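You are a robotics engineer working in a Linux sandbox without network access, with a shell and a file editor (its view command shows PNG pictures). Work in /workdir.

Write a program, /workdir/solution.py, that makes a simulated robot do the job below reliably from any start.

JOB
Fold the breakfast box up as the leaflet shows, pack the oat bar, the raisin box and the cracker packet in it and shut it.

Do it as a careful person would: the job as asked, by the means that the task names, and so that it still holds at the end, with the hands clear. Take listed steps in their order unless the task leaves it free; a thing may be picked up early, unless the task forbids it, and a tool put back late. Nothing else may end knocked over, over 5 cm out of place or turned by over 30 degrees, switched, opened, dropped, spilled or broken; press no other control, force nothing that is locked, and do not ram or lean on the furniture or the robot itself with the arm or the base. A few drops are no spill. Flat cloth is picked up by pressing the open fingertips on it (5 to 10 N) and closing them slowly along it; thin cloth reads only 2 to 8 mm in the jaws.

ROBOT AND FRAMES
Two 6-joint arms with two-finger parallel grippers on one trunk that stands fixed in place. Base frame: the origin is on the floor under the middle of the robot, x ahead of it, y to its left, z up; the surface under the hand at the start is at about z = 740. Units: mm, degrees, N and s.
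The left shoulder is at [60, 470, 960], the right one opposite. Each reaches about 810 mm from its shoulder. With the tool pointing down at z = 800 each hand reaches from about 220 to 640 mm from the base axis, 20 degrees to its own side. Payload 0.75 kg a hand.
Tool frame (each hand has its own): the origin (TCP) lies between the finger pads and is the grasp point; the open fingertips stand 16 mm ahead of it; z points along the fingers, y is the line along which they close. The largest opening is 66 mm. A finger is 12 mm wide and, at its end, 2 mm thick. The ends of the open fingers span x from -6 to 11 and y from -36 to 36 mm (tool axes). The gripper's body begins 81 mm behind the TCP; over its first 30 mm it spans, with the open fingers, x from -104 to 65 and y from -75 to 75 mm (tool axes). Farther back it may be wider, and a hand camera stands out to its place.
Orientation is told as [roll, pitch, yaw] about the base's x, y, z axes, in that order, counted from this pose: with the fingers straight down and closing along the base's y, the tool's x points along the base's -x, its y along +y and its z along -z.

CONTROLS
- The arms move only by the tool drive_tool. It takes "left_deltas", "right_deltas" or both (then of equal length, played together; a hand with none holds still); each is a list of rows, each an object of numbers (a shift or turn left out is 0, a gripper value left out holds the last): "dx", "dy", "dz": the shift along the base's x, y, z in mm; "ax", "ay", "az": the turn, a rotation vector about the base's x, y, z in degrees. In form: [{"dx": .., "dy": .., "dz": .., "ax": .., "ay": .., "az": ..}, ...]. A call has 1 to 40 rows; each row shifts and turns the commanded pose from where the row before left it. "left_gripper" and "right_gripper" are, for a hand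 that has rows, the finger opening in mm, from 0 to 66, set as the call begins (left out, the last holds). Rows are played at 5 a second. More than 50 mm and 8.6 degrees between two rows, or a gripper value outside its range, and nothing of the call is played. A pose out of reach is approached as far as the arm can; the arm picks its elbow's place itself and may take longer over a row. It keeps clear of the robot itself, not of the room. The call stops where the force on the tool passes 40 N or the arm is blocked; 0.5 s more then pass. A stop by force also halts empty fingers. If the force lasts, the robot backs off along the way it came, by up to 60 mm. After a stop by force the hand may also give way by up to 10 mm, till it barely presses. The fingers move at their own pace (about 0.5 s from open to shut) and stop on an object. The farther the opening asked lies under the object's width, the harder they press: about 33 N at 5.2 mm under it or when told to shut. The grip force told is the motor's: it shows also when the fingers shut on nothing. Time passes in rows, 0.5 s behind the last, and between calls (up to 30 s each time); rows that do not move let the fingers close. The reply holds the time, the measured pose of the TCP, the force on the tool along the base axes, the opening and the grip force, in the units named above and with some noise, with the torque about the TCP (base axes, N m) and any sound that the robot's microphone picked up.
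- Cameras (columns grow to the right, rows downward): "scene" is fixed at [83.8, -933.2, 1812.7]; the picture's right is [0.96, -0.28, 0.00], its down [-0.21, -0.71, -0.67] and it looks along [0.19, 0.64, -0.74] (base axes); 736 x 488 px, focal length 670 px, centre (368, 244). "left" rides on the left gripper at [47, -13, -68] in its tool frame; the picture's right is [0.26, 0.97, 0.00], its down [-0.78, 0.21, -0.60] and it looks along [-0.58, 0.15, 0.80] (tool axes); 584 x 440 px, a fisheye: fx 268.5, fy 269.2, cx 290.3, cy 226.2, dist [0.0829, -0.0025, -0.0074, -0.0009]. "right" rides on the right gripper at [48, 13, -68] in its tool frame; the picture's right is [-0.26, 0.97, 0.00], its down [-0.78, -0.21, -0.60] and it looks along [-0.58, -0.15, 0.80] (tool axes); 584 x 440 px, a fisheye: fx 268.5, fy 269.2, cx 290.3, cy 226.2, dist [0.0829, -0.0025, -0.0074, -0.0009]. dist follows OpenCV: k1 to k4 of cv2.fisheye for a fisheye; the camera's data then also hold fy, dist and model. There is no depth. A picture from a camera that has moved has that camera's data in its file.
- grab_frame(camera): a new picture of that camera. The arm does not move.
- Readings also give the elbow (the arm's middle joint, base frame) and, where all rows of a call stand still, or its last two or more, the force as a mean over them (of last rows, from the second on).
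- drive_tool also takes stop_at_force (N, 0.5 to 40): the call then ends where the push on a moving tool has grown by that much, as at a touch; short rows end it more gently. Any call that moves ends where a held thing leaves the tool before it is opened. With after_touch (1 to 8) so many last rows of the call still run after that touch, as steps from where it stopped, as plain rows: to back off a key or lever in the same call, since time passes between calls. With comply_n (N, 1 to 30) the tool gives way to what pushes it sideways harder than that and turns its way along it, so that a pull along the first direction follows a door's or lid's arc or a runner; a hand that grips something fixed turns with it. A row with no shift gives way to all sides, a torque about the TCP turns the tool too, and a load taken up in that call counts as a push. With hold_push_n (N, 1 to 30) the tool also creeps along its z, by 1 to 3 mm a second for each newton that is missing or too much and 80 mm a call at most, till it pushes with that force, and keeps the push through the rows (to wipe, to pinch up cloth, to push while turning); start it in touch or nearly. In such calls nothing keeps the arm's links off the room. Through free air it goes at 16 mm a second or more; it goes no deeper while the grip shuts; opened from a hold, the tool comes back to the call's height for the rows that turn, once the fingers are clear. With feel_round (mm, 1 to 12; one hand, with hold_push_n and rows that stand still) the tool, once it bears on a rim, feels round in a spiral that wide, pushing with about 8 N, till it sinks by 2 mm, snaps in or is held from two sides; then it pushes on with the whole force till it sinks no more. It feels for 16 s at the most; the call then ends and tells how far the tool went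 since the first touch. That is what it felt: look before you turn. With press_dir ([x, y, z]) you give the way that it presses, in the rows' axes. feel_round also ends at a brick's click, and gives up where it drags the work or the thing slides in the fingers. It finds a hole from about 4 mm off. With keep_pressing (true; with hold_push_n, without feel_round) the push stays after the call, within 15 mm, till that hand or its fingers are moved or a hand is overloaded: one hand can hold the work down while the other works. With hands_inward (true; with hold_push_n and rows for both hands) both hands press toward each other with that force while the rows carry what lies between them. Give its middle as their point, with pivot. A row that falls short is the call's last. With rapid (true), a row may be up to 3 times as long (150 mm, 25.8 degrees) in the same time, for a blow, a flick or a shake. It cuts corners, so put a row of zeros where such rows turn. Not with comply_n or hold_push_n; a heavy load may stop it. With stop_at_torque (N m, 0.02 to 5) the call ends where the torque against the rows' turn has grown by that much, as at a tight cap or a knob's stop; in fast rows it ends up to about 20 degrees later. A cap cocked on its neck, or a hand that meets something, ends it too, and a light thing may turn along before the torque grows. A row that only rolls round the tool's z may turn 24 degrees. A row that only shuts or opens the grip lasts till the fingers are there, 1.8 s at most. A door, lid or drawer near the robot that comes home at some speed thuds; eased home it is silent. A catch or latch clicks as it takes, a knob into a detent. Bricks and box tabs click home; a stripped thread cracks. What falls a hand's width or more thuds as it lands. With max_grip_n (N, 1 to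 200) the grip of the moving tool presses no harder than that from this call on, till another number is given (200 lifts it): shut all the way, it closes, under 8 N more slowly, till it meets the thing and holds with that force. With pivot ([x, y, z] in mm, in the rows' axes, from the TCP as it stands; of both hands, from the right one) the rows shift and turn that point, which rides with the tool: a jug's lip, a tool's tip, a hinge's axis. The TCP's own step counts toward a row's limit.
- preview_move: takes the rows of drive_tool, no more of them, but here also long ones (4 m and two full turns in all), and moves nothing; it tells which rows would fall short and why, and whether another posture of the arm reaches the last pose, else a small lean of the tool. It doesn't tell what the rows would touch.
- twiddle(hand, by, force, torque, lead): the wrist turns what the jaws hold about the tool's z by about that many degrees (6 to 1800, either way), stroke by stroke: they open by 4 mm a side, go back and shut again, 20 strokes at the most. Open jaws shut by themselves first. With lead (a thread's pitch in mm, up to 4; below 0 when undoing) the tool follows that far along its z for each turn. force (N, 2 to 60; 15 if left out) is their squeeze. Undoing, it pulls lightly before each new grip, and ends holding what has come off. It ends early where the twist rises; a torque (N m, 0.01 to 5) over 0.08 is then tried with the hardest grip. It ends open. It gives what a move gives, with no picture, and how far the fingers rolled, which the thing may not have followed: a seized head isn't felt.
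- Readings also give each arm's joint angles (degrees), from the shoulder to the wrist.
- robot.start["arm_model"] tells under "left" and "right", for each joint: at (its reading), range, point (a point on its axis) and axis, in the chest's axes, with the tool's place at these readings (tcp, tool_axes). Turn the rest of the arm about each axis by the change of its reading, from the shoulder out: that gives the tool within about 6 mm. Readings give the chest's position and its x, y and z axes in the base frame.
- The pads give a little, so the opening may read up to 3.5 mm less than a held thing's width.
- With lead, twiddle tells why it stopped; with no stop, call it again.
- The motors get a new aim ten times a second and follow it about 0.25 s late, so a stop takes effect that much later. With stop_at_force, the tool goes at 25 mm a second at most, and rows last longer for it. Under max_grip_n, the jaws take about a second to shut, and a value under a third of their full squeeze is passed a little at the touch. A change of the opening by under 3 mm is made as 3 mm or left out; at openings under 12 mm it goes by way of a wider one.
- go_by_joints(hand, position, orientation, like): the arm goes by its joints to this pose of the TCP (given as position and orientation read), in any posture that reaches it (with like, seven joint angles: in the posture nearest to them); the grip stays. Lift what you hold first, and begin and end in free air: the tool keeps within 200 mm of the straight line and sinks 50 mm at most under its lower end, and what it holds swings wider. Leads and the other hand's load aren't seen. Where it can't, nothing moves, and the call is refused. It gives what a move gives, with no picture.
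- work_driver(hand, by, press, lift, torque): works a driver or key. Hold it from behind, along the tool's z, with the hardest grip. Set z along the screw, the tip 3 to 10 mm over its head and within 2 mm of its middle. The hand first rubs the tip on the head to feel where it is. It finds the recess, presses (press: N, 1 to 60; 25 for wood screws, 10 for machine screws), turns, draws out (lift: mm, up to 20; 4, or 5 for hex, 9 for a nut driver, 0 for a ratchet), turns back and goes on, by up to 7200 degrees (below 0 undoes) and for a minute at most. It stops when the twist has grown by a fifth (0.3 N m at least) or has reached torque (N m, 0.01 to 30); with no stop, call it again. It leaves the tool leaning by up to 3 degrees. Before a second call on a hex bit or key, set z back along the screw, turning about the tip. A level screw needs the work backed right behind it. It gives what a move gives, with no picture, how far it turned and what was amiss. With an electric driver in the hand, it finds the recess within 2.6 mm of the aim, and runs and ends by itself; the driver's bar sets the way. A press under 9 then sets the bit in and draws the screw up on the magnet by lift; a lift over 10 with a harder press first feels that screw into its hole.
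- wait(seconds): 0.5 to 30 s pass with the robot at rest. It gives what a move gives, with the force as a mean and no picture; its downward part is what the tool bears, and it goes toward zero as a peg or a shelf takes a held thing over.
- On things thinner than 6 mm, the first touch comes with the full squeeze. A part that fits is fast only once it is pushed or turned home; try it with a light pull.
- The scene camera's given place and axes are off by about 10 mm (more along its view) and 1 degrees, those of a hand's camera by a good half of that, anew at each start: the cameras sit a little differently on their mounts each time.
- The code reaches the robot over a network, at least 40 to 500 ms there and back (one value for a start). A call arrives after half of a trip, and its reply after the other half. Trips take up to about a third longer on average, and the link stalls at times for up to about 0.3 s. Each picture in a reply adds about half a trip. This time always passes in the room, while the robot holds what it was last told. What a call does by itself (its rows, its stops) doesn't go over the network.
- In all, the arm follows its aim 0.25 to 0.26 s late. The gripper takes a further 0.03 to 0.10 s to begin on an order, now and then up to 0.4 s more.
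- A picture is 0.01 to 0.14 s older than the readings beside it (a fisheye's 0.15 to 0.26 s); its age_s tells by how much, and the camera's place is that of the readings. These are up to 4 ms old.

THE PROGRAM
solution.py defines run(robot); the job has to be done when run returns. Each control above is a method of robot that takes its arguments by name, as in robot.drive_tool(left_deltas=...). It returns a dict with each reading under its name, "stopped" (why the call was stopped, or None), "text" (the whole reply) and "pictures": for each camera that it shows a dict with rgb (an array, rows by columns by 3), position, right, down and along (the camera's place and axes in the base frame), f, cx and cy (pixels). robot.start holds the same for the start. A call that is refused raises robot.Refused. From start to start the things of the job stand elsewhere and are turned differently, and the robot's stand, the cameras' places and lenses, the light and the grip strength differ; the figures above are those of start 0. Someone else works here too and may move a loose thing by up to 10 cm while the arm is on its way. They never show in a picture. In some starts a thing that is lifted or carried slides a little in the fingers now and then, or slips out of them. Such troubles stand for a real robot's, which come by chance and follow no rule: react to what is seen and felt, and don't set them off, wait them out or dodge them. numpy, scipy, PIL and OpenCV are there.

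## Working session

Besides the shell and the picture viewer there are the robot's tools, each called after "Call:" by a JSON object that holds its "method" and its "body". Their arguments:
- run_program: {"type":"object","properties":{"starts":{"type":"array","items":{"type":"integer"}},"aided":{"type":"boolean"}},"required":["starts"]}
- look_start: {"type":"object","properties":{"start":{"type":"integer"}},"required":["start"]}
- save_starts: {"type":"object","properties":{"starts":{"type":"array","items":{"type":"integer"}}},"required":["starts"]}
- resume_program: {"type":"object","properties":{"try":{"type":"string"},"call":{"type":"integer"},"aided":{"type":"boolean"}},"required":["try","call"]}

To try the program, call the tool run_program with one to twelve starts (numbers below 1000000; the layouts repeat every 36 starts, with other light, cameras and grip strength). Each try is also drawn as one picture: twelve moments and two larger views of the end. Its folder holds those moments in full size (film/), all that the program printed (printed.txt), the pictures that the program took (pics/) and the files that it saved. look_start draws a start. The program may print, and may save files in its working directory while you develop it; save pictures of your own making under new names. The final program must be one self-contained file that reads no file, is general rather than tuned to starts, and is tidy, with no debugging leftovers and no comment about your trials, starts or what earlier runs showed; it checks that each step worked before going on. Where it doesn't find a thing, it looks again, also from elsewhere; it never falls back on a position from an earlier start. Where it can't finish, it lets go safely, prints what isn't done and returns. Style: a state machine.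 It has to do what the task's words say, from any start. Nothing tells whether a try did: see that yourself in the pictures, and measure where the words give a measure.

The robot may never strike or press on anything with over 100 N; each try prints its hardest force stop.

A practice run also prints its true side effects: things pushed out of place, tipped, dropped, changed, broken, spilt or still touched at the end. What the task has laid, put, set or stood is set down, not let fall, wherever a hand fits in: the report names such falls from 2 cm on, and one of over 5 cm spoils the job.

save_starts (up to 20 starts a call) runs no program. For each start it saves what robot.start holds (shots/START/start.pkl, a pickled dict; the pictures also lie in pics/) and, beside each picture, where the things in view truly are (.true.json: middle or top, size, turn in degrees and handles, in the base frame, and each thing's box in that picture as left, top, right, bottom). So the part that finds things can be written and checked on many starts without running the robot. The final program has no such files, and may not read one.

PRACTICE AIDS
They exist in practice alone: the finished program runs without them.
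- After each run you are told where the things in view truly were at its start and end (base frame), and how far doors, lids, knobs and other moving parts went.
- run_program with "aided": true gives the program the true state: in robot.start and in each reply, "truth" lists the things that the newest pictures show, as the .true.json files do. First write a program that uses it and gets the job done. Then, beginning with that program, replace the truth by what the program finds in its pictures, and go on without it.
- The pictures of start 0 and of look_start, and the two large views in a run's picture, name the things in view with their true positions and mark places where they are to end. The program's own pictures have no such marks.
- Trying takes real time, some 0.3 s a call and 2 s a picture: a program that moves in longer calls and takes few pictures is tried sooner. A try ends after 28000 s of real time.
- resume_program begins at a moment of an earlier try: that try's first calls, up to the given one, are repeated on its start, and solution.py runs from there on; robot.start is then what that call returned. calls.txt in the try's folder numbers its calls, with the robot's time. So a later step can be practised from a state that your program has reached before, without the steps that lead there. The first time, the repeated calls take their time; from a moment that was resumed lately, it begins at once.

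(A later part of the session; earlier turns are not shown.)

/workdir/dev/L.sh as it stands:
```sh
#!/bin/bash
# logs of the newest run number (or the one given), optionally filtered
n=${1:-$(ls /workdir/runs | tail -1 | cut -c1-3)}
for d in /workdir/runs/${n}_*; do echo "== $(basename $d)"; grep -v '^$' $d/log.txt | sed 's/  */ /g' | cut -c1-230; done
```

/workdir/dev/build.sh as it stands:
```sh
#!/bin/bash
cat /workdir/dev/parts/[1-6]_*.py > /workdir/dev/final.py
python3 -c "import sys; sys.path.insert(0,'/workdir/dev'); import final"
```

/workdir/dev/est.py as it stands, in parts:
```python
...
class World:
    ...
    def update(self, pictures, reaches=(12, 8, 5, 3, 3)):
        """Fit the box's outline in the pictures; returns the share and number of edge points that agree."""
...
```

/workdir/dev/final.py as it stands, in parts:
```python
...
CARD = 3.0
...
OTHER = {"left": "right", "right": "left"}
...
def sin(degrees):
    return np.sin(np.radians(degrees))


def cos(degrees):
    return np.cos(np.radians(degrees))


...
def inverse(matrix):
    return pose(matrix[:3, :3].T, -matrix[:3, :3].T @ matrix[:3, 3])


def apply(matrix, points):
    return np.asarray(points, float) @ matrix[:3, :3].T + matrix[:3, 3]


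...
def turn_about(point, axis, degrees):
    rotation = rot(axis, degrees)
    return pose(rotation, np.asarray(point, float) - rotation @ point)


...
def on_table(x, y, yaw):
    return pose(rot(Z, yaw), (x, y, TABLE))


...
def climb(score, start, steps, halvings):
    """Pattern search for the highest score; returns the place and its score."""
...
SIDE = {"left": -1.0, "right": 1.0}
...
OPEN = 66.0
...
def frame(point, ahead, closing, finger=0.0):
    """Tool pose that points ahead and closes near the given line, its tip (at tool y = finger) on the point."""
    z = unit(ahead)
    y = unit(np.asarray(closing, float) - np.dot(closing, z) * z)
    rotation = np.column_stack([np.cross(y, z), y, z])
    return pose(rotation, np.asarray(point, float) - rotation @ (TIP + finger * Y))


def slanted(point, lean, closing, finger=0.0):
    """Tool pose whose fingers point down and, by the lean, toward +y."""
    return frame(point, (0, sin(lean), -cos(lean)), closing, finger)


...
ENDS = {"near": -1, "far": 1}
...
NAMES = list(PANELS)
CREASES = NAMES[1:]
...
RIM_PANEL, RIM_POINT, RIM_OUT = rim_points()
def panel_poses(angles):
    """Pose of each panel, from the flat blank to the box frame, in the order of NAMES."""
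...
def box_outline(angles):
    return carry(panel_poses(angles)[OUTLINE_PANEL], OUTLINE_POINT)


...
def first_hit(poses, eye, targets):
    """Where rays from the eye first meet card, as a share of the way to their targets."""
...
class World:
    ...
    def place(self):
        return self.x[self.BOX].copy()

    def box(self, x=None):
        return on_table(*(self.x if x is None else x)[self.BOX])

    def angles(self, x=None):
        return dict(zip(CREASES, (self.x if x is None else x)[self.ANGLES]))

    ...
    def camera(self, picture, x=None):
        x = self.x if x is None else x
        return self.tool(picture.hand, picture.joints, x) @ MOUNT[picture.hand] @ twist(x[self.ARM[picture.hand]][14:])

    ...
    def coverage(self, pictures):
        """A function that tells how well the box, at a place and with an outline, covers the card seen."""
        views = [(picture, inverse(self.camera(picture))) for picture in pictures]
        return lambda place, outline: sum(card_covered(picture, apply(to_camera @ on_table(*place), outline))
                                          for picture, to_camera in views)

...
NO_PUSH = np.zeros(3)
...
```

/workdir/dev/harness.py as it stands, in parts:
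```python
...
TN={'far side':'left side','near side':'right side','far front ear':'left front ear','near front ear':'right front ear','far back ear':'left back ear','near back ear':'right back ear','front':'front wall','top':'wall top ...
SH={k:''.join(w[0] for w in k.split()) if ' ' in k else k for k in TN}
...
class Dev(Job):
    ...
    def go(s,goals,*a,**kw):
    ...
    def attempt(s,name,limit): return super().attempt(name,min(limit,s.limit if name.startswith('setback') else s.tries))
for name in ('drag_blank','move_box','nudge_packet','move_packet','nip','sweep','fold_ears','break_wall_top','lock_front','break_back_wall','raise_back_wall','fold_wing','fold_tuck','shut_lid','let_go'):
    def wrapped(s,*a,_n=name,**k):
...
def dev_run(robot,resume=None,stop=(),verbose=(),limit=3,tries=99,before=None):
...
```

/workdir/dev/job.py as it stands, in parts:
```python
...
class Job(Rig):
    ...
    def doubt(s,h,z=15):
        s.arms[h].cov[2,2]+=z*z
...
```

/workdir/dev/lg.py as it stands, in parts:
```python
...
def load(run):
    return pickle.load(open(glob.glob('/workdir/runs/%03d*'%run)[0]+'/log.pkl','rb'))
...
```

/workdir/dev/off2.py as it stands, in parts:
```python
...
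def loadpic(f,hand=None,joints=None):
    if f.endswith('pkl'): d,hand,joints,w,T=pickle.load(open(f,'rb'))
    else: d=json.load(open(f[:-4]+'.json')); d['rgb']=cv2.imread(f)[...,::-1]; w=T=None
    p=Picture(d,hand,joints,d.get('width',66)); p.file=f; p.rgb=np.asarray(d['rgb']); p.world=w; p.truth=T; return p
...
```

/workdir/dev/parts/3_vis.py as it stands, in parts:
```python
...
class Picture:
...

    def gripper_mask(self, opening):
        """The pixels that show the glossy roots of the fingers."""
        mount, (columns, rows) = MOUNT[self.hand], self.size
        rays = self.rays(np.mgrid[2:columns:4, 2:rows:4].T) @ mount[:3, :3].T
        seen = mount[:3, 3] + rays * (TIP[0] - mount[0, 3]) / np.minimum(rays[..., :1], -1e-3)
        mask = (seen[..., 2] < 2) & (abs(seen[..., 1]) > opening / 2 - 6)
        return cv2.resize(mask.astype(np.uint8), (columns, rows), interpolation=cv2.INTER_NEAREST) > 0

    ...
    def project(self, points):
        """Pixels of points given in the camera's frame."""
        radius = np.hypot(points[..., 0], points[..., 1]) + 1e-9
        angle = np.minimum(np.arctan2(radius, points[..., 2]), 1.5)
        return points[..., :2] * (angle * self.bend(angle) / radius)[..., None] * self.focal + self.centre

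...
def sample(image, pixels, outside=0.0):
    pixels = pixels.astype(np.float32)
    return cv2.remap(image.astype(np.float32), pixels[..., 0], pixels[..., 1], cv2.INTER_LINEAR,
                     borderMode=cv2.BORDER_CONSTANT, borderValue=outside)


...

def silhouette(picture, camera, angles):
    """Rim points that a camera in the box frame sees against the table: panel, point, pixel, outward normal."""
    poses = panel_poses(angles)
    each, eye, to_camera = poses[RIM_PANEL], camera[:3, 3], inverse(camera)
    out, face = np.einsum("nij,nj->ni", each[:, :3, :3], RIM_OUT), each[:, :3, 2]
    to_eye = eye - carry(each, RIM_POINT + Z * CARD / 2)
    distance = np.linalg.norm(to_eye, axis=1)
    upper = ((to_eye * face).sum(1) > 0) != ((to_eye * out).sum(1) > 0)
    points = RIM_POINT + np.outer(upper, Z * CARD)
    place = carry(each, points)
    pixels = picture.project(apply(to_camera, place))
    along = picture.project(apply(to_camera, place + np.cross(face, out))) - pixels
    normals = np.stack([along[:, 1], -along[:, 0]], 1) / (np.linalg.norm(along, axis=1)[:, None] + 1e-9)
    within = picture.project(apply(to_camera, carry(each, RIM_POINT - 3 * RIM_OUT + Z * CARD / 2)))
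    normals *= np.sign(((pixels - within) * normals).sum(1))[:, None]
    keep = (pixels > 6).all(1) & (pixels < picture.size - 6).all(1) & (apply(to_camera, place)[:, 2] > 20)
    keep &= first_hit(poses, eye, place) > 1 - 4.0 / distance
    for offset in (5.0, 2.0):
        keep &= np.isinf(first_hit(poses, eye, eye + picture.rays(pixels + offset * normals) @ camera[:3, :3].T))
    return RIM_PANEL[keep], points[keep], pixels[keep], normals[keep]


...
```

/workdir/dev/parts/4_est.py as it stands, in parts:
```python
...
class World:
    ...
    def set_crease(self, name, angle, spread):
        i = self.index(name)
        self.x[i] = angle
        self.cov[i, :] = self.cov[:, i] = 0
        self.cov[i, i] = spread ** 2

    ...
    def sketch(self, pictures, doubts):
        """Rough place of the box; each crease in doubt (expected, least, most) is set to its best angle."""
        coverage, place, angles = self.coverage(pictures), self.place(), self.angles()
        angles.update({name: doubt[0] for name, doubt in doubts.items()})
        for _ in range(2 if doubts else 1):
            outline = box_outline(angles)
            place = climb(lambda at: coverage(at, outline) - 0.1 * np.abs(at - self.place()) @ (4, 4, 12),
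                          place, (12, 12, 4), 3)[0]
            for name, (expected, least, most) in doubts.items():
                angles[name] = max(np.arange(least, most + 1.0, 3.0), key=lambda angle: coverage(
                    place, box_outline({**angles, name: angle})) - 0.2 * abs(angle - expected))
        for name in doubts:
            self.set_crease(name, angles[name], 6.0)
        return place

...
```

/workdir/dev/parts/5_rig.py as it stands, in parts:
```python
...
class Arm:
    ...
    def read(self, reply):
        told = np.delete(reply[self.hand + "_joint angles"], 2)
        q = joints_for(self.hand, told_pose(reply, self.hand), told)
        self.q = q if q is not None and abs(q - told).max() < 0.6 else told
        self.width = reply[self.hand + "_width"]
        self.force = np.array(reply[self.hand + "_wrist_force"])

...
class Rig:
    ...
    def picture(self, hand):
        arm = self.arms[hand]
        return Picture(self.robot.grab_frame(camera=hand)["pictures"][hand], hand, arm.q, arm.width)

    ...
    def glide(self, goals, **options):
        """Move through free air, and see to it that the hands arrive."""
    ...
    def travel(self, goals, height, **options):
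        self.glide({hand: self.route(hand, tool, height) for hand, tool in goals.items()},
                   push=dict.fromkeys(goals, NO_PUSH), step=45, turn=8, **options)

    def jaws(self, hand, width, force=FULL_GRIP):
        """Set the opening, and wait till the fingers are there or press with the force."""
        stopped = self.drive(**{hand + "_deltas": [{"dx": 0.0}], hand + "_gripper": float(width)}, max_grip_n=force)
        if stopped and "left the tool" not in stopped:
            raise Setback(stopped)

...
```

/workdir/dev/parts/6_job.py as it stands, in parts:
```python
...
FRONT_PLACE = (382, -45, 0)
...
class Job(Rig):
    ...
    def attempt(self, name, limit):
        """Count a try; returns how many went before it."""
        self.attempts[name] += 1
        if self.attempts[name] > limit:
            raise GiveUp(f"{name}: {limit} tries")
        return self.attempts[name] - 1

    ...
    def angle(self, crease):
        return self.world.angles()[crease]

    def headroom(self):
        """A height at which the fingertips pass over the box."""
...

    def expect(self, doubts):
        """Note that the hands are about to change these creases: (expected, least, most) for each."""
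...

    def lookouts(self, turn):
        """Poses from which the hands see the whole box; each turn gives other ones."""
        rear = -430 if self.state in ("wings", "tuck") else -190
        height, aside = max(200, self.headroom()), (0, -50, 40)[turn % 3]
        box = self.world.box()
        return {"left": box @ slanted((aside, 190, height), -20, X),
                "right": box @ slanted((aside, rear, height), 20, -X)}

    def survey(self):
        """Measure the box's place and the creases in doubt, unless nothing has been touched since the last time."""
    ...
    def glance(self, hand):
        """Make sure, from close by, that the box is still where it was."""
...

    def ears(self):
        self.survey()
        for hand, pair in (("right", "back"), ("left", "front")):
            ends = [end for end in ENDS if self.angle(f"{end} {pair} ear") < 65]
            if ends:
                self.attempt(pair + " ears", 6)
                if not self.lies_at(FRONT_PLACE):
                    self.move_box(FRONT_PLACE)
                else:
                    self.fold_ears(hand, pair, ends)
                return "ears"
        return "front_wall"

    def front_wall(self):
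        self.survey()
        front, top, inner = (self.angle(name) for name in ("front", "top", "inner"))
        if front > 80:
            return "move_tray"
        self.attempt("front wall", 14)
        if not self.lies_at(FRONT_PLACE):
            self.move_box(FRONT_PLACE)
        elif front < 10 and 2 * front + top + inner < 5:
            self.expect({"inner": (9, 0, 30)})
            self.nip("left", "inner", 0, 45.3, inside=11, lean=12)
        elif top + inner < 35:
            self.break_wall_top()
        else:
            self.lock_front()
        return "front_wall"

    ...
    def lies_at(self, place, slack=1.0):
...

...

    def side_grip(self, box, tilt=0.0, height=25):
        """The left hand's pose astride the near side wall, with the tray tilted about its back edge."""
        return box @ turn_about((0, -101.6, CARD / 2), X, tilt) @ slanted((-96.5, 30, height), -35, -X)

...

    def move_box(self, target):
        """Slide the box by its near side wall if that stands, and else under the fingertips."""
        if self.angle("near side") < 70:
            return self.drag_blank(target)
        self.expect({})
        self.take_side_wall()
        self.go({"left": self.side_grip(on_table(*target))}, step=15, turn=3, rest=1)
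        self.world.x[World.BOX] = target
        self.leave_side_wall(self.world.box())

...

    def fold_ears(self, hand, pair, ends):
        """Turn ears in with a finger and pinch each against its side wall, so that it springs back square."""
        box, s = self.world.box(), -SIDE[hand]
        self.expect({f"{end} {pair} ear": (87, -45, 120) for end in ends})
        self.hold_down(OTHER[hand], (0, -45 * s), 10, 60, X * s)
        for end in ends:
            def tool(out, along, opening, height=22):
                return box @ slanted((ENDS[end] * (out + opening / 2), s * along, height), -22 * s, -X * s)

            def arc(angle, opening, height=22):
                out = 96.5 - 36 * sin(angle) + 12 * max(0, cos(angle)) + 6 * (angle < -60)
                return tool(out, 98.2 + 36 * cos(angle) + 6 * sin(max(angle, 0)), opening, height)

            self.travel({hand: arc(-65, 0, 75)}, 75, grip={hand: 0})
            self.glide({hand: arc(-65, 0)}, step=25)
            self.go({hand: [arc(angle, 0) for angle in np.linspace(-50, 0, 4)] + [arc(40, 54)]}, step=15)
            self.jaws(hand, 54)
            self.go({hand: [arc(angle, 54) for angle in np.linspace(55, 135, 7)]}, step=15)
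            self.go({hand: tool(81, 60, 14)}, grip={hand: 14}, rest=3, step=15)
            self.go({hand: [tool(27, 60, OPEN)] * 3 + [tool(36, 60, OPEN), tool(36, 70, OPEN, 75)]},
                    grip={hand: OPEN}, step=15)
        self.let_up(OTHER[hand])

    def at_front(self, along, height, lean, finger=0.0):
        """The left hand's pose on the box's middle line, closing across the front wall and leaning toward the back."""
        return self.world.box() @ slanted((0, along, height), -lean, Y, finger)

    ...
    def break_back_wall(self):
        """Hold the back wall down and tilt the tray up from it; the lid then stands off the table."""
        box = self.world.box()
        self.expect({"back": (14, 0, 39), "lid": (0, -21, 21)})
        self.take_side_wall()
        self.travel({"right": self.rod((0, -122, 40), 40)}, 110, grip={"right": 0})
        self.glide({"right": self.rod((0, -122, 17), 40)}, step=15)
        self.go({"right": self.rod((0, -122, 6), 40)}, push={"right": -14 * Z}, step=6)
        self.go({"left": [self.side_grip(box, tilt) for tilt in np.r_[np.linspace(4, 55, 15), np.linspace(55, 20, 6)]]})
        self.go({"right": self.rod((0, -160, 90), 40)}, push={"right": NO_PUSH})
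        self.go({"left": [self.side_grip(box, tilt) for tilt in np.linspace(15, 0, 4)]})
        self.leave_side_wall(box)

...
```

View /workdir/pics/m.png

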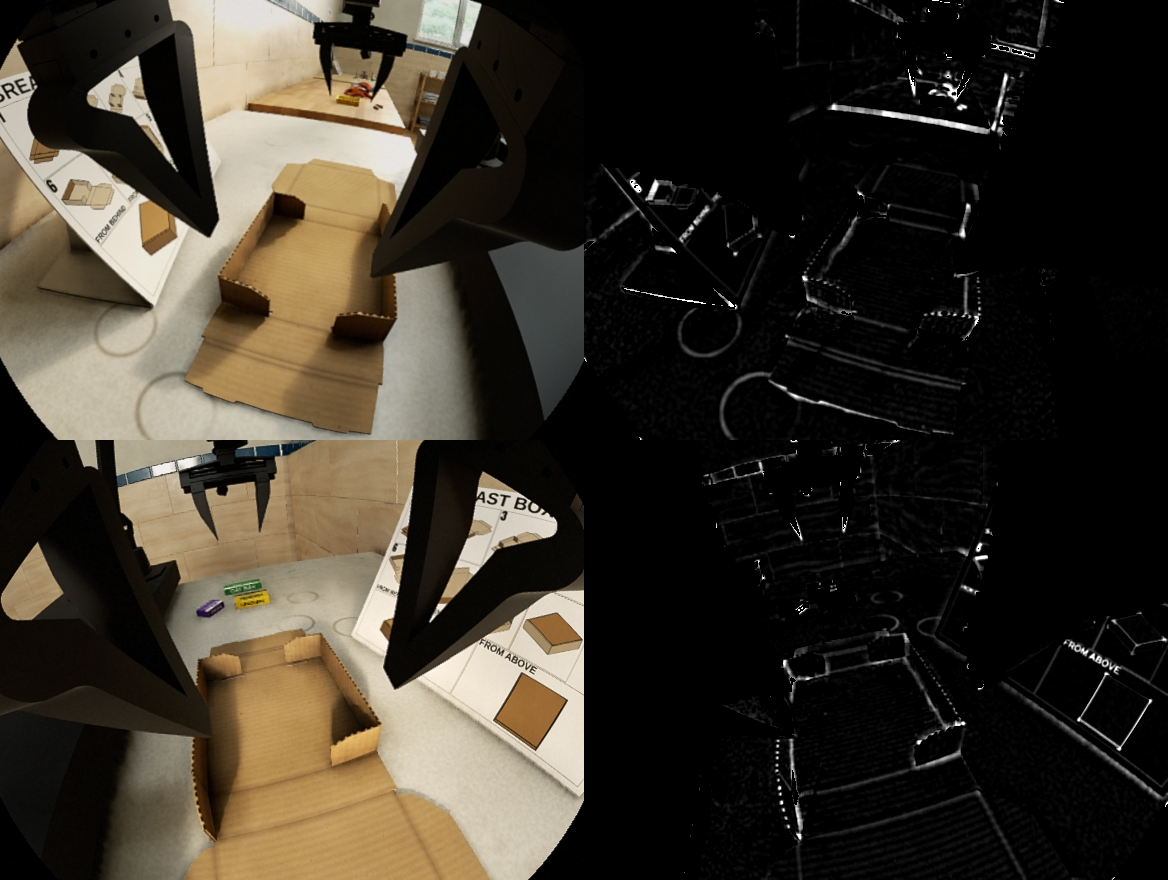

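```bash
cd /workdir/dev; python3 - <<'E'
p='parts/3_vis.py'; s=open(p).read()
s=s.replace('''
    def gripper_mask(self''','''        shade = np.log(self.light + 6)
        slope = np.hypot(cv2.Sobel(shade, -1, 1, 0), cv2.Sobel(shade, -1, 0, 1)) / 8
        near_hidden = cv2.dilate(self.hidden.astype(np.uint8), np.ones((5, 5))) > 0
        self.lines = cv2.GaussianBlur((np.minimum(slope / 0.08, 1) - 0.4) * ~near_hidden, (0, 0), 1.2)

    def gripper_mask(self''')
s=s.replace('''def silhouette(picture''','''def rim_shown(picture, camera, angles, name):
    """How well lines in the picture follow the raised edges of a panel, for a camera in the box frame."""
    poses, index = panel_poses(angles), NAMES.index(name)
    points = apply(poses[index], RIM_POINT[RIM_PANEL == index] + Z * CARD / 2)
    seen = (points[:, 2] > 15) & (first_hit(poses, camera[:3, 3], points) > 0.98)
    return float(sample(picture.lines, picture.project(apply(inverse(camera), points))[None])[0] @ seen)


def silhouette(picture''')
open(p,'w').write(s)
E
bash build.sh; cat > t23.py <<'E'
from off2 import *
import sys
for f in sys.argv[2:]:
    w0,pl,doubts,panels,T,w=pickle.load(open('/workdir/runs/'+f+'.pkl','rb'))
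    P=[loadpic(a) for a,_,_ in pl]; cov=w.coverage(P)
    for name in [k for k in CREASES if sys.argv[1] in k]:
        A=np.arange(-45,121,3.); an=w.angles()
        for k in an:
            if 'breakfast box '+TN[k] in T: an[k]=T['breakfast box '+TN[k]]['now']
        r=np.array([sum(rim_shown(p,inverse(w.box())@w.camera(p),{**an,name:a},name) for p in P) for a in A])
        c=np.array([cov(w.place(),box_outline({**an,name:a})) for a in A]); c-=c.max()
        b=A[r.argmax()]; far=abs(A-b)>20; t=r*25+c; bt=A[t.argmax()]
        print(f,SH[name],'true',an[name],'rim',b,'%.1f second %.1f at %d'%(r.max(),r[far].max(),A[far][r[far].argmax()]),'| cov at 87: %.0f'%c[A==87][0],'| both',bt,'margin %.0f'%(t.max()-t[abs(A-bt)>20].max()))
E
python3 t23.py ear 071_start1/obs_249 071_start1/obs_283 071_start1/obs_303 071_start5/obs_281 071_start5/obs_341
```

```text
071_start1/obs_249 ns true 90.5 rim 90.0 36.3 second 20.8 at 111 | cov at 87: -89 | both 90.0 margin 898
071_start1/obs_249 nfe true -39.3 rim -45.0 11.2 second 6.0 at 51 | cov at 87: -346 | both -42.0 margin 475
071_start1/obs_249 nbe true 7.2 rim 9.0 16.0 second 6.2 at 33 | cov at 87: -9 | both 9.0 margin 245
071_start1/obs_249 nw true 0.2 rim 21.0 6.1 second 0.7 at 42 | cov at 87: -585 | both 24.0 margin 99
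071_start1/obs_249 ffe true -38.5 rim -42.0 15.0 second 5.2 at -15 | cov at 87: -397 | both -42.0 margin 479
071_start1/obs_249 fbe true -38.6 rim -36.0 13.1 second 6.1 at -12 | cov at 87: -315 | both -36.0 margin 332
071_start1/obs_283 ns true 89.9 rim 114.0 19.4 second 10.3 at 90 | cov at 87: -18 | both 90.0 margin 484
071_start1/obs_283 nfe true -39.2 rim -45.0 6.8 second 5.6 at 120 | cov at 87: -322 | both -45.0 margin 287
071_start1/obs_283 nbe true 7.0 rim 6.0 11.8 second 5.9 at 120 | cov at 87: -141 | both 6.0 margin 288
071_start1/obs_283 nw true 0.2 rim 21.0 3.9 second 3.2 at 42 | cov at 87: -163 | both 21.0 margin 45
071_start1/obs_283 ffe true -38.4 rim -39.0 14.8 second 6.9 at 9 | cov at 87: -344 | both -39.0 margin 496
071_start1/obs_283 fbe true 88.0 rim 87.0 12.8 second 8.1 at 108 | cov at 87: -2 | both 87.0 margin 119
071_start1/obs_303 ns true 90.7 rim 117.0 22.9 second 11.5 at 90 | cov at 87: -44 | both 90.0 margin 225
071_start1/obs_303 nfe true 87.7 rim 90.0 12.7 second 7.6 at 120 | cov at 87: -4 | both 90.0 margin 125
071_start1/obs_303 nbe true 6.9 rim 6.0 12.6 second 6.2 at 120 | cov at 87: -134 | both 6.0 margin 293
071_start1/obs_303 nw true 0.2 rim 21.0 4.0 second 3.8 at 42 | cov at 87: -163 | both 21.0 margin 13
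071_start1/obs_303 ffe true 86.5 rim 90.0 12.1 second 8.0 at 51 | cov at 87: -1 | both 90.0 margin 111
071_start1/obs_303 fbe true 87.9 rim 84.0 12.0 second 6.7 at 105 | cov at 87: -8 | both 84.0 margin 131
071_start5/obs_281 ns true 92.3 rim 105.0 33.1 second 0.0 at -45 | cov at 87: -130 | both 93.0 margin 801
071_start5/obs_281 nfe true -40.6 rim -45.0 8.9 second 4.4 at 30 | cov at 87: -333 | both -45.0 margin 435
071_start5/obs_281 nbe true -4.3 rim -3.0 10.7 second 3.6 at -24 | cov at 87: -100 | both -3.0 margin 278
071_start5/obs_281 nw true 0.3 rim 21.0 6.5 second 4.8 at 42 | cov at 87: -314 | both 21.0 margin 38
071_start5/obs_281 ffe true -38.8 rim -39.0 14.4 second 4.1 at -18 | cov at 87: -399 | both -39.0 margin 502
071_start5/obs_281 fbe true -39.2 rim -39.0 12.8 second 6.7 at -12 | cov at 87: -333 | both -39.0 margin 309
071_start5/obs_341 ns true 92.3 rim 93.0 35.5 second 27.0 at 114 | cov at 87: -197 | both 93.0 margin 824
071_start5/obs_341 nfe true -40.3 rim -45.0 11.0 second 5.9 at 30 | cov at 87: -356 | both -45.0 margin 468
071_start5/obs_341 nbe true -4.3 rim -3.0 10.8 second 5.1 at 111 | cov at 87: -94 | both -3.0 margin 238
071_start5/obs_341 nw true 0.3 rim 21.0 5.2 second 3.7 at 42 | cov at 87: -374 | both 21.0 margin 44
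071_start5/obs_341 ffe true -34.9 rim -39.0 13.9 second 4.9 at -18 | cov at 87: -396 | both -39.0 margin 418
071_start5/obs_341 fbe true -37.8 rim -39.0 11.3 second 7.4 at -12 | cov at 87: -330 | both -36.0 margin 243
```

```bash
cd /workdir; python3 - <<'E'
p='dev/parts/4_est.py'; s=open(p).read()
a=s.index("        for _ in range(2 if doubts else 1):"); b=s.index("        for name in doubts:\n            self.set_crease(name, angles[name], 6.0)")
s=s[:a]+'''
        def support(name, angle):
            tried = {**angles, name: angle}
            value = coverage(place, box_outline(tried)) - 0.2 * abs(angle - doubts[name][0])
            if name.endswith(" ear"):
                value += 25 * sum(rim_shown(picture, inverse(on_table(*place)) @ camera, tried, name)
                                  for picture, camera in zip(pictures, cameras))
            return value

        for _ in range(2 if doubts else 1):
            outline = box_outline(angles)
            place = climb(lambda at: coverage(at, outline) - 0.1 * np.abs(at - self.place()) @ (4, 4, 12),
                          place, (12, 12, 4), 3)[0]
            for name, (_, least, most) in doubts.items():
                angles[name] = max(np.arange(least, most + 1.0, 3.0), key=lambda angle: support(name, angle))
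'''+s[b:]
s=s.replace('''        angles.update({name: doubt[0] for name, doubt in doubts.items()})
''','''        angles.update({name: doubt[0] for name, doubt in doubts.items()})
        cameras = [self.camera(picture) for picture in pictures]
''')
open(p,'w').write(s)
p='dev/parts/6_job.py'; s=open(p).read()
a=s.index("    def ears(self):"); b=s.index("    def front_wall(self):")
s=s[:a]+'''    def ears(self):
        self.survey()
        for hand, pair in (("right", "back"), ("left", "front")):
            for end in ENDS:
                if self.angle(f"{end} {pair} ear") < 72:
                    self.attempt(f"{end} {pair} ear", 6)
                    if not self.lies_at(FRONT_PLACE):
                        self.move_box(FRONT_PLACE)
                    else:
                        self.fold_ear(hand, end, f"{end} {pair} ear")
                    return "ears"
        return "front_wall"

'''+s[b:]
a=s.index("    def side_grip(self"); b=s.index("    def move_box(self")
s=s[:a]+'''    def side_grip(self, box, height=25, hand="left", end="near"):
        """A hand's pose astride a side wall."""
        return box @ slanted((96.5 * ENDS[end], -30 * SIDE[hand], height), 35 * SIDE[hand], X * SIDE[hand])

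    def take_side_wall(self, height=25, hand="left", end="near"):
        self.travel({hand: self.side_grip(self.world.box(), 75, hand, end)}, self.headroom(), grip={hand: 34})
        self.glance(hand)
        self.glide({hand: self.side_grip(self.world.box(), height, hand, end)}, step=20)
        self.jaws(hand, 0)

    def leave_side_wall(self, hand="left", end="near"):
        self.go({hand: self.goal[hand]}, push={hand: NO_PUSH})
        self.jaws(hand, 34)
        self.go({hand: self.side_grip(self.world.box(), 90, hand, end)})

'''+s[b:]
s=s.replace("self.leave_side_wall(self.world.box())","self.leave_side_wall()").replace("self.leave_side_wall(box)","self.leave_side_wall()")
s=s.replace('''        box = self.world.box()
        self.expect({"back": (14, 0, 39)''','''        def tilted(angle):
            return self.side_grip(self.world.box() @ turn_about((0, -101.6, CARD / 2), X, angle))

        self.expect({"back": (14, 0, 39)''')
s=s.replace("[self.side_grip(box, tilt) for tilt in np.r_[","[tilted(angle) for angle in np.r_[").replace("[self.side_grip(box, tilt) for tilt in np.linspace","[tilted(angle) for angle in np.linspace")
a=s.index("    def fold_ears(self"); b=s.index("    def at_front(self")
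s=s[:a]+'''    def fold_ear(self, hand, end, name):
        """Turn an ear in with a finger and pinch it toward its side wall, so that it springs back square."""
        box, s, holder = self.world.box(), -SIDE[hand], OTHER[hand]

        def tool(out, along, opening, height=22):
            return box @ slanted((ENDS[end] * (out + opening / 2), s * along, height), -22 * s, -X * s)

        def arc(angle, opening, height=22):
            out = 96.5 - 36 * sin(angle) + 12 * max(0, cos(angle)) + 6 * (angle < -60)
            return tool(out, 98.2 + 36 * cos(angle) + 6 * sin(max(angle, 0)), opening, height)

        self.expect({name: (87, -45, 120)})
        self.take_side_wall(14, holder, end)
        self.go({holder: self.goal[holder]}, push={holder: -10 * Z})
        self.travel({hand: arc(-65, 0, 75)}, 75, grip={hand: 0})
        self.glide({hand: arc(-65, 0)}, step=25)
        self.go({hand: [arc(angle, 0) for angle in np.linspace(-50, 0, 4)] + [arc(40, 54)]}, step=15)
        self.jaws(hand, 54)
        self.go({hand: [arc(angle, 54) for angle in np.linspace(55, 135, 7)]}, step=15)
        self.go({hand: tool(84, 60, 14)}, grip={hand: 14}, rest=3, step=15)
        self.go({hand: [tool(36, 60, OPEN)] * 3 + [tool(36, 70, OPEN, 75)]}, grip={hand: OPEN}, step=15)
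        self.leave_side_wall(holder, end)

'''+s[b:]
open(p,'w').write(s)
p='dev/harness.py'; s=open(p).read()
s=s.replace("'fold_ears'","'fold_ear'")
open(p,'w').write(s)
E
bash dev/build.sh; cat > solution.py <<'E'
import sys; sys.path.insert(0,'/workdir/dev')
from harness import *
def run(robot): dev_run(robot,resume='071_start5/step_258.pkl',stop=('front_wall',),verbose=('fold_ear',),tries=3)
E
```

```text
(no output)
```

Call:
{"method": "resume_program", "body": {"try": "runs/071_start5", "call": 258, "aided": true}}

```text
start 5: the program ran to its end; ended at 632 s after 75 calls; force stops 0; side effects: none; picture: runs/078_start5/film.png
truly, at the start (base frame, mm): breakfast box middle [337.0, -155.0, 741.0], turned -165.0 degrees; oat bar middle [391.0, 140.0, 750.0], turned -165.0 degrees; breakfast box inside top [337.0, -157.0, 743.0], turned -165.0 degrees; raisin box middle [546.0, 119.0, 749.0], turned -85.0 degrees; cracker packet middle [448.0, 251.0, 750.0], turned -105.0 degrees; breakfast box inner wall middle [291.0, 19.0, 741.0], turned to 0.0 degrees (shut 90.0, open 0.0); breakfast box right side middle [220.0, -186.0, 741.0], turned to 0.0 degrees (shut 90.0, open 0.0); breakfast box wall top middle [297.0, -7.0, 741.0], turned to 0.0 degrees (shut 90.0, open 0.0); breakfast box front wall middle [304.0, -34.0, 741.0], turned to -0.0 degrees (shut 90.0, open 0.0); breakfast box back wall middle [369.0, -277.0, 741.0], turned to -0.0 degrees (shut 90.0, open 0.0); breakfast box left side middle [453.0, -124.0, 741.0], turned to 0.0 degrees (shut 90.0, open 0.0); breakfast box left front ear middle [420.0, -1.0, 741.0], turned to -0.0 degrees (shut 90.0, open 0.0); breakfast box right front ear middle [187.0, -63.0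, 741.0], turned to -0.0 degrees (shut 90.0, open 0.0); breakfast box right back ear middle [252.0, -307.0, 741.0], turned to 0.0 degrees (shut 90.0, open 0.0); breakfast box left back ear middle [485.0, -245.0, 741.0], turned to 0.0 degrees (shut 90.0, open 0.0); breakfast box lid middle [400.0, -393.0, 741.0], turned to 0.0 degrees (shut 90.0, open 0.0)
truly, at the end (base frame, mm): breakfast box middle [386.0, -52.0, 741.0], turned -179.0 degrees; oat bar middle [478.0, 354.0, 750.0], turned -180.0 degrees; breakfast box inside top [386.0, -54.0, 743.0], turned -179.0 degrees; raisin box middle [590.0, 356.0, 749.0], turned -1.0 degrees; cracker packet middle [359.0, 343.0, 750.0], turned 180.0 degrees; breakfast box inner wall middle [384.0, 128.0, 742.0], turned to 0.0 degrees (shut 90.0, open 0.0); breakfast box wall top middle [384.0, 101.0, 742.0], turned to -0.1 degrees (shut 90.0, open 0.0); breakfast box lid middle [388.0, -298.0, 742.0], turned to -0.0 degrees (shut 90.0, open 0.0); breakfast box right back ear middle [317.0, -151.0, 765.0], turned to 89.5 degrees (shut 90.0, open 0.0); breakfast box left back ear middle [456.0, -150.0, 766.0], turned to 89.6 degrees (shut 90.0, open 0.0); breakfast box right front ear middle [317.0, 46.0, 765.0], turned to 87.9 degrees (shut 90.0, open 0.0); breakfast box back wall middle [387.0, -178.0, 742.0], turned to 0.0 degrees (shut 90.0, open 0.0); breakfast box left front ear middle [452.0, 48.0, 766.0], turned to 87.6 degrees (shut 90.0, open 0.0); breakfast box front wall middle [384.0, 74.0, 742.0], turned to 0.2 degrees (shut 90.0, open 0.0); breakfast box right lid wing middle [277.0, -303.0, 742.0], turned to 0.3 degrees (shut 90.0, open 0.0); breakfast box left lid wing middle [499.0, -301.0, 742.0], turned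 to 0.4 degrees (shut 90.0, open 0.0)
truly, parts that move: breakfast box inner wall turns from 90 (shut) to 0 (open) degrees: 0 at the start, 0 to 0.1 on the way, 0 at the end; breakfast box right side turns from 90 (shut) to 0 (open) degrees: 0 at the start, 0 to 90.5 on the way, 90.1 at the end; breakfast box wall top turns from 90 (shut) to 0 (open) degrees: 0 at the start, -0.1 to 0 on the way, -0.1 at the end; breakfast box front wall turns from 90 (shut) to 0 (open) degrees: -0 at the start, -0 to 0.3 on the way, 0.2 at the end; breakfast box back wall turns from 90 (shut) to 0 (open) degrees: -0 at the start, -0.1 to 0.1 on the way, 0 at the end; breakfast box left side turns from 90 (shut) to 0 (open) degrees: 0 at the start, 0 to 90.6 on the way, 89.7 at the end; breakfast box left front ear turns from 90 (shut) to 0 (open) degrees: -0 at the start, -38.8 to 164.3 on the way, 87.6 at the end; breakfast box right front ear turns from 90 (shut) to 0 (open) degrees: -0 at the start, -40.7 to 164.6 on the way, 87.9 at the end
```

```bash
cd /workdir; dev/L.sh
```

```text
== 078_start5
EARS 258
 survey 261 t459 [379 -47 0.1] err [0.4 3.1 -0.2] 305/341
 > fold_ear right near near back ear
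 fold_ear:13 266 l [-96 31 12.6] e [0.3 1.0 -1.4] F [-4, 9, 16] w2 nbe=-40.9 380.0 -50.0
 fold_ear:14 267 r [-140 -113 75] e [0.3 0.2 0.2] F [2, 1, 3] w0 nbe=-40.9 380.0 -50.0
 fold_ear:15 268 r [-142 -114 20] e [-2.1 -0.7 -1.8] F [1, 1, 2] w0 nbe=-40.9 380.0 -51.0
 fold_ear:16 269 r [-109 -130 22] e [0.5 -0.6 -0.4] F [-6, -5, 3] w0 nbe=-0.4 380.0 -51.0
 fold_ear:18 271 r [-97 -79 21] e [1.3 -2.1 -0.6] F [-4, -6, 3] w54 nbe=139.5 380.0 -51.0
 fold_ear:19 272 r [-90 -63 21] e [0.8 -2.8 -1.1] F [-5, -6, 2] w14 nbe=166.1 380.0 -51.0
 fold_ear:20 273 r [-69 -71 74] e [0.4 -0.4 -0.5] F [6, 6, -5] w66 nbe=89.6 380.0 -51.0
EARS 276
 survey 279 t502 [381 -48 0.6] err [0.2 3.1 -0.2] 298/340 nbe 89/89.6
 > fold_ear right far far back ear
 fold_ear:13 284 l [97 29 14.2] e [0.9 -0.7 0.2] F [-2, 3, 13] w2 fbe=-38.8 382.0 -52.0
 fold_ear:14 285 r [140 -113 76] e [-0.3 0.7 1.4] F [-11, -5, 2] w0 fbe=-38.8 382.0 -52.0
 fold_ear:15 286 r [140 -112 24] e [-0.5 1.1 1.6] F [2, 1, 3] w0 fbe=-37.9 382.0 -52.0
 fold_ear:16 287 r [110 -133 18.6] e [0.2 -3.0 -3.3] F [-6, -4, 0] w0 fbe=5.0 382.0 -52.0
 fold_ear:18 289 r [99 -80 24] e [0.5 -3.2 1.7] F [-10, -7, 1] w54 fbe=139.7 382.0 -52.0
 fold_ear:19 290 r [92 -62 23] e [1.3 -1.5 0.7] F [-5, -4, 3] w14 fbe=167.1 382.0 -52.0
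 fold_ear:20 291 r [68 -70 71] e [-0.7 0.3 -3.6] F [7, 5, -4] w66 fbe=89.7 382.0 -52.0
EARS 294
 survey 297 t545 [383 -50 0.8] err [0.5 2.6 -0.2] 271/315 fbe 86/89.7
 > fold_ear left near near front ear
 fold_ear:13 302 r [-97 -30 12.8] e [-0.1 0.4 -1.1] F [-1, 0, 9] w2 nfe=-40.5 384.0 -53.0
 fold_ear:14 303 l [-140 114 74] e [-0.1 0.7 -1.4] F [0, 0, 4] w0 nfe=-40.5 384.0 -53.0
 fold_ear:15 304 l [-141 114 21] e [-0.4 1.1 -1.0] F [1, -1, 3] w0 nfe=-35.9 384.0 -53.0
 fold_ear:16 305 l [-109 130 21] e [0.0 0.8 -1.2] F [-4, 6, 3] w0 nfe=-1.1 384.0 -53.0
 fold_ear:18 307 l [-96 79 20] e [1.8 1.6 -1.5] F [-3, 8, 2] w54 nfe=132.1 384.0 -53.0
 fold_ear:19 308 l [-90 61 20] e [0.9 1.1 -1.5] F [-4, 8, 2] w14 nfe=164.6 384.0 -53.0
 fold_ear:20 309 l [-70 68 75] e [-1.3 -1.7 -0.1] F [5, -7, -5] w66 nfe=88.0 384.0 -53.0
EARS 312
 survey 315 t588 [385 -51 0.5] err [0.5 2.2 -0.1] 266/311 nfe 91/88.0 fbe 86/89.6
 > fold_ear left far far front ear
 fold_ear:13 320 r [96 -31 14.9] e [-0.3 -0.5 0.9] F [-3, -3, 13] w2 ffe=-38.6 385.0 -53.0
 fold_ear:14 321 l [139 113 77] e [-1.2 -0.9 2.2] F [-11, 8, 1] w0 ffe=-38.5 385.0 -52.0
 fold_ear:15 322 l [140 114 24] e [-0.4 0.7 2.4] F [0, 0, 4] w0 ffe=-34.7 385.0 -52.0
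 fold_ear:16 323 l [111 131 19.9] e [1.9 1.5 -2.0] F [-8, 6, 2] w0 ffe=0.8 385.0 -52.0
 fold_ear:18 325 l [99 79 23] e [1.3 2.2 0.9] F [-11, 9, 2] w54 ffe=134.5 385.0 -52.0
 fold_ear:19 326 l [92 62 23] e [1.3 2.1 1.4] F [-10, 10, 2] w14 ffe=164.3 385.0 -52.0
 fold_ear:20 327 l [70 69 73] e [0.6 -1.0 -1.8] F [9, -8, -4] w66 ffe=87.6 385.0 -52.0
EARS 330
 survey 333 t631 [386 -50 0.4] err [0.1 2.0 -0.2] 262/287 nfe 91/87.9 ffe 91/87.6 fbe 86/89.6
END 333 t 631.5
```

```bash
cd /workdir; cat > dev/S.sh <<'E'
#!/bin/bash
# S.sh resume stop verbose tries
r=None; [ "$1" != - ] && r="'$(cd /workdir/runs; ls -d ${1%/*}* | head -1)/step_$(printf %03d ${1#*/}).pkl'"
cat > /workdir/solution.py <<F
import sys; sys.path.insert(0,'/workdir/dev')
from harness import *
def run(robot): dev_run(robot,resume=$r,stop='$2'.split(','),verbose='$3'.split(','),tries=${4:-99})
F
bash /workdir/dev/build.sh; tail -1 /workdir/solution.py
E
chmod +x dev/S.sh; dev/S.sh 078/333 pack "" 5
```

```text
def run(robot): dev_run(robot,resume='078_start5/step_333.pkl',stop='pack'.split(','),verbose=''.split(','),tries=5)
```

Call:
{"method": "resume_program", "body": {"try": "runs/078_start5", "call": 75, "aided": true}}

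```text
start 5: the program ran to its end; ended at 166 s after 27 calls; force stops 1, the hardest at 40 N; side effects: none; picture: runs/079_start5/film.png
truly, at the start (base frame, mm): breakfast box middle [337.0, -155.0, 741.0], turned -165.0 degrees; oat bar middle [391.0, 140.0, 750.0], turned -165.0 degrees; breakfast box inside top [337.0, -157.0, 743.0], turned -165.0 degrees; raisin box middle [546.0, 119.0, 749.0], turned -85.0 degrees; cracker packet middle [448.0, 251.0, 750.0], turned -105.0 degrees; breakfast box inner wall middle [291.0, 19.0, 741.0], turned to 0.0 degrees (shut 90.0, open 0.0); breakfast box right side middle [220.0, -186.0, 741.0], turned to 0.0 degrees (shut 90.0, open 0.0); breakfast box wall top middle [297.0, -7.0, 741.0], turned to 0.0 degrees (shut 90.0, open 0.0); breakfast box front wall middle [304.0, -34.0, 741.0], turned to -0.0 degrees (shut 90.0, open 0.0); breakfast box back wall middle [369.0, -277.0, 741.0], turned to -0.0 degrees (shut 90.0, open 0.0); breakfast box left side middle [453.0, -124.0, 741.0], turned to 0.0 degrees (shut 90.0, open 0.0); breakfast box left front ear middle [420.0, -1.0, 741.0], turned to -0.0 degrees (shut 90.0, open 0.0); breakfast box right front ear middle [187.0, -63.0, 741.0], turned to -0.0 degrees (shut 90.0, open 0.0); breakfast box right back ear middle [252.0, -307.0, 741.0], turned to 0.0 degrees (shut 90.0, open 0.0); breakfast box left back ear middle [485.0, -245.0, 741.0], turned to 0.0 degrees (shut 90.0, open 0.0); breakfast box lid middle [400.0, -393.0, 741.0], turned to 0.0 degrees (shut 90.0, open 0.0)
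truly, at the end (base frame, mm): breakfast box middle [337.0, -155.0, 741.0], turned -165.0 degrees; oat bar middle [478.0, 354.0, 750.0], turned -180.0 degrees; breakfast box inside top [337.0, -157.0, 743.0], turned -165.0 degrees; raisin box middle [549.0, 119.0, 749.0], turned -80.0 degrees; cracker packet middle [359.0, 343.0, 750.0], turned 180.0 degrees; breakfast box inner wall middle [291.0, 19.0, 741.0], turned to 0.0 degrees (shut 90.0, open 0.0); breakfast box lid middle [400.0, -393.0, 741.0], turned to 0.0 degrees (shut 90.0, open 0.0); breakfast box wall top middle [297.0, -7.0, 741.0], turned to 0.0 degrees (shut 90.0, open 0.0); breakfast box back wall middle [369.0, -277.0, 741.0], turned to -0.0 degrees (shut 90.0, open 0.0); breakfast box front wall middle [304.0, -34.0, 741.0], turned to -0.0 degrees (shut 90.0, open 0.0); breakfast box right lid wing middle [293.0, -425.0, 741.0], turned to 0.0 degrees (shut 90.0, open 0.0); breakfast box left lid wing middle [508.0, -368.0, 741.0], turned to 0.0 degrees (shut 90.0, open 0.0); breakfast box right back ear middle [252.0, -307.0, 741.0], turned to 0.0 degrees (shut 90.0, open 0.0); breakfast box left back ear middle [485.0, -245.0, 741.0], turned to 0.0 degrees (shut 90.0, open 0.0); breakfast box right front ear middle [187.0, -63.0, 741.0], turned to -0.0 degrees (shut 90.0, open 0.0); breakfast box left front ear middle [420.0, -1.0, 741.0], turned to -0.0 degrees (shut 90.0, open 0.0)
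truly, parts that move: breakfast box inner wall turns from 90 (shut) to 0 (open) degrees: 0 at the start, 0 to 0 on the way, 0 at the end; breakfast box right side turns from 90 (shut) to 0 (open) degrees: 0 at the start, 0 to 0 on the way, 0 at the end; breakfast box wall top turns from 90 (shut) to 0 (open) degrees: 0 at the start, 0 to 0 on the way, 0 at the end; breakfast box front wall turns from 90 (shut) to 0 (open) degrees: -0 at the start, -0 to -0 on the way, -0 at the end; breakfast box back wall turns from 90 (shut) to 0 (open) degrees: -0 at the start, -0 to -0 on the way, -0 at the end; breakfast box left side turns from 90 (shut) to 0 (open) degrees: 0 at the start, 0 to 0 on the way, 0 at the end; breakfast box left front ear turns from 90 (shut) to 0 (open) degrees: -0 at the start, -0 to -0 on the way, -0 at the end; breakfast box right front ear turns from 90 (shut) to 0 (open) degrees: -0 at the start, -0 to -0 on the way, -0 at the end
Setback at the front wall: stopped in row 12 (left hand): the force on the tool passed its limit at 40 N (the readings are from after the stop); the commanded pose is now the measured one
Setback at the front wall: the left hand cannot reach its goal
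Setback at the front wall: the left hand cannot reach its goal
Gave up (setbacks at the front wall: 3 tries). Not done: the front wall, moving the tray, the back wall, the lid's wings, the lid's flap, packing, shutting the lid.
```

```bash
cd /workdir; dev/L.sh; head -3 runs/078_start5/calls.txt | cut -c1-150; tail -2 runs/078_start5/calls.txt | cut -c1-150
```

```text
== 079_start5
FRONT_WALL 333
 > nip left inner
 STOP 334 stopped in row 12 (left hand): the force on the tool passed its limit at 40 N (the readings are from after the stop); the commanded pose is now the me
PRINT Setback at the front wall: stopped in row 12 (left hand): the force on the tool passed its limit at 40 N (the readings are from after the stop); the commanded pose is now the measured one
 > let_go
FRONT_WALL 338
 survey 342 t143 [337 -154 14.8] err [-0.1 1.6 -0.0] 161/168 ns 92/0.0 nfe 91/(87.9) nbe 89/0.0 fs 91/0.0 ffe 90/-0.0 fbe 86/0.0
 > move_box
PRINT Setback at the front wall: the left hand cannot reach its goal
 > let_go
FRONT_WALL 346
 survey 349 t152 [336 -152 14.6] err [-0.5 3.0 -0.2] 150/152 ns 92/(0.0) nfe 91/-0.0 nbe 89/0.0 fs 89/(0.0) ffe 90/-0.0 fbe 86/0.0
 > move_box
PRINT Setback at the front wall: the left hand cannot reach its goal
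 > let_go
FRONT_WALL 353
 survey 356 t159 [337 -152 14.5] err [0.0 2.7 -0.3] 195/199 ns 92/(0.0) nfe 91/-0.0 nbe 89/0.0 fs 66/(0.0) ffe 90/-0.0 fbe 86/0.0
 > move_box
 > let_go
PRINT Gave up (setbacks at the front wall: 3 tries). Not done: the front wall, moving the tray, the back wall, the lid's wings, the lid's flap, packing, shutting the lid.
END 360 t 165.5
1 5.1 s drive_tool
2 5.3 s grab_frame
3 5.9 s grab_frame
332 631.8 s grab_frame
333 632.1 s grab_frame
```

Call:
{"method": "resume_program", "body": {"try": "runs/078_start5", "call": 333, "aided": true}}

```text
start 5: the program ran to its end; ended at 1017 s after 193 calls; force stops 0; side effects: none; picture: runs/080_start5/film.png
truly, at the start (base frame, mm): breakfast box middle [337.0, -155.0, 741.0], turned -165.0 degrees; oat bar middle [391.0, 140.0, 750.0], turned -165.0 degrees; breakfast box inside top [337.0, -157.0, 743.0], turned -165.0 degrees; raisin box middle [546.0, 119.0, 749.0], turned -85.0 degrees; cracker packet middle [448.0, 251.0, 750.0], turned -105.0 degrees; breakfast box inner wall middle [291.0, 19.0, 741.0], turned to 0.0 degrees (shut 90.0, open 0.0); breakfast box right side middle [220.0, -186.0, 741.0], turned to 0.0 degrees (shut 90.0, open 0.0); breakfast box wall top middle [297.0, -7.0, 741.0], turned to 0.0 degrees (shut 90.0, open 0.0); breakfast box front wall middle [304.0, -34.0, 741.0], turned to -0.0 degrees (shut 90.0, open 0.0); breakfast box back wall middle [369.0, -277.0, 741.0], turned to -0.0 degrees (shut 90.0, open 0.0); breakfast box left side middle [453.0, -124.0, 741.0], turned to 0.0 degrees (shut 90.0, open 0.0); breakfast box left front ear middle [420.0, -1.0, 741.0], turned to -0.0 degrees (shut 90.0, open 0.0); breakfast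 box right front ear middle [187.0, -63.0, 741.0], turned to -0.0 degrees (shut 90.0, open 0.0); breakfast box right back ear middle [252.0, -307.0, 741.0], turned to 0.0 degrees (shut 90.0, open 0.0); breakfast box left back ear middle [485.0, -245.0, 741.0], turned to 0.0 degrees (shut 90.0, open 0.0); breakfast box lid middle [400.0, -393.0, 741.0], turned to 0.0 degrees (shut 90.0, open 0.0)
truly, at the end (base frame, mm): breakfast box middle [387.0, 154.0, 741.0], turned -178.0 degrees; oat bar middle [478.0, 354.0, 750.0], turned -180.0 degrees; breakfast box inside top [387.0, 152.0, 743.0], turned -178.0 degrees; raisin box middle [590.0, 356.0, 749.0], turned -1.0 degrees; cracker packet middle [359.0, 343.0, 750.0], turned 180.0 degrees; breakfast box right lid wing middle [303.0, -82.0, 811.0], turned to 91.8 degrees (shut 90.0, open 0.0); breakfast box lid middle [394.0, -83.0, 792.0], turned to -1.3 degrees (shut 90.0, open 0.0); breakfast box lid flap middle [397.0, -192.0, 832.0], turned to 0.9 degrees (shut 90.0, open 0.0); breakfast box right back ear middle [321.0, 53.0, 765.0], turned to 89.0 degrees (shut 90.0, open 0.0); breakfast box back wall middle [391.0, 30.0, 750.0], turned to 21.4 degrees (shut 90.0, open 0.0); breakfast box left lid wing middle [505.0, -83.0, 793.0], turned to 0.3 degrees (shut 90.0, open 0.0); breakfast box left back ear middle [460.0, 57.0, 765.0], turned to 88.9 degrees (shut 90.0, open 0.0); breakfast box right side middle [291.0, 151.0, 766.0], turned to 90.6 degrees (shut 90.0, open 0.0); breakfast box left side middle [484.0, 157.0, 766.0], turned to 90.0 degrees (shut 90.0, open 0.0); breakfast box wall top middle [385.0, 252.0, 790.0], turned to 80.2 degrees (shut 90.0, open 0.0); breakfast box inner wall middle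 [385.0, 249.0, 767.0], turned to 98.8 degrees (shut 90.0, open 0.0)
truly, parts that move: breakfast box inner wall turns from 90 (shut) to 0 (open) degrees: 0 at the start, 0 to 110 on the way, 98.8 at the end; breakfast box right side turns from 90 (shut) to 0 (open) degrees: 0 at the start, 0 to 90.7 on the way, 90.6 at the end; breakfast box wall top turns from 90 (shut) to 0 (open) degrees: 0 at the start, -0.1 to 101.8 on the way, 80.2 at the end; breakfast box front wall turns from 90 (shut) to 0 (open) degrees: -0 at the start, -0.2 to 90.6 on the way, 89.5 at the end; breakfast box back wall turns from 90 (shut) to 0 (open) degrees: -0 at the start, -0.5 to 81.2 on the way, 21.4 at the end; breakfast box left side turns from 90 (shut) to 0 (open) degrees: 0 at the start, 0 to 90.6 on the way, 90 at the end; breakfast box left front ear turns from 90 (shut) to 0 (open) degrees: -0 at the start, -38.8 to 164.3 on the way, 89.6 at the end; breakfast box right front ear turns from 90 (shut) to 0 (open) degrees: -0 at the start, -40.7 to 164.6 on the way, 89.6 at the end
Setback at the lid's wings: the left hand fell short
Setback at the lid's wings: the box has been moved
Setback at the lid's wings: the box has been moved
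Gave up (setbacks at the lid's wings: 3 tries). Not done: the lid's wings, the lid's flap, packing, shutting the lid.
```

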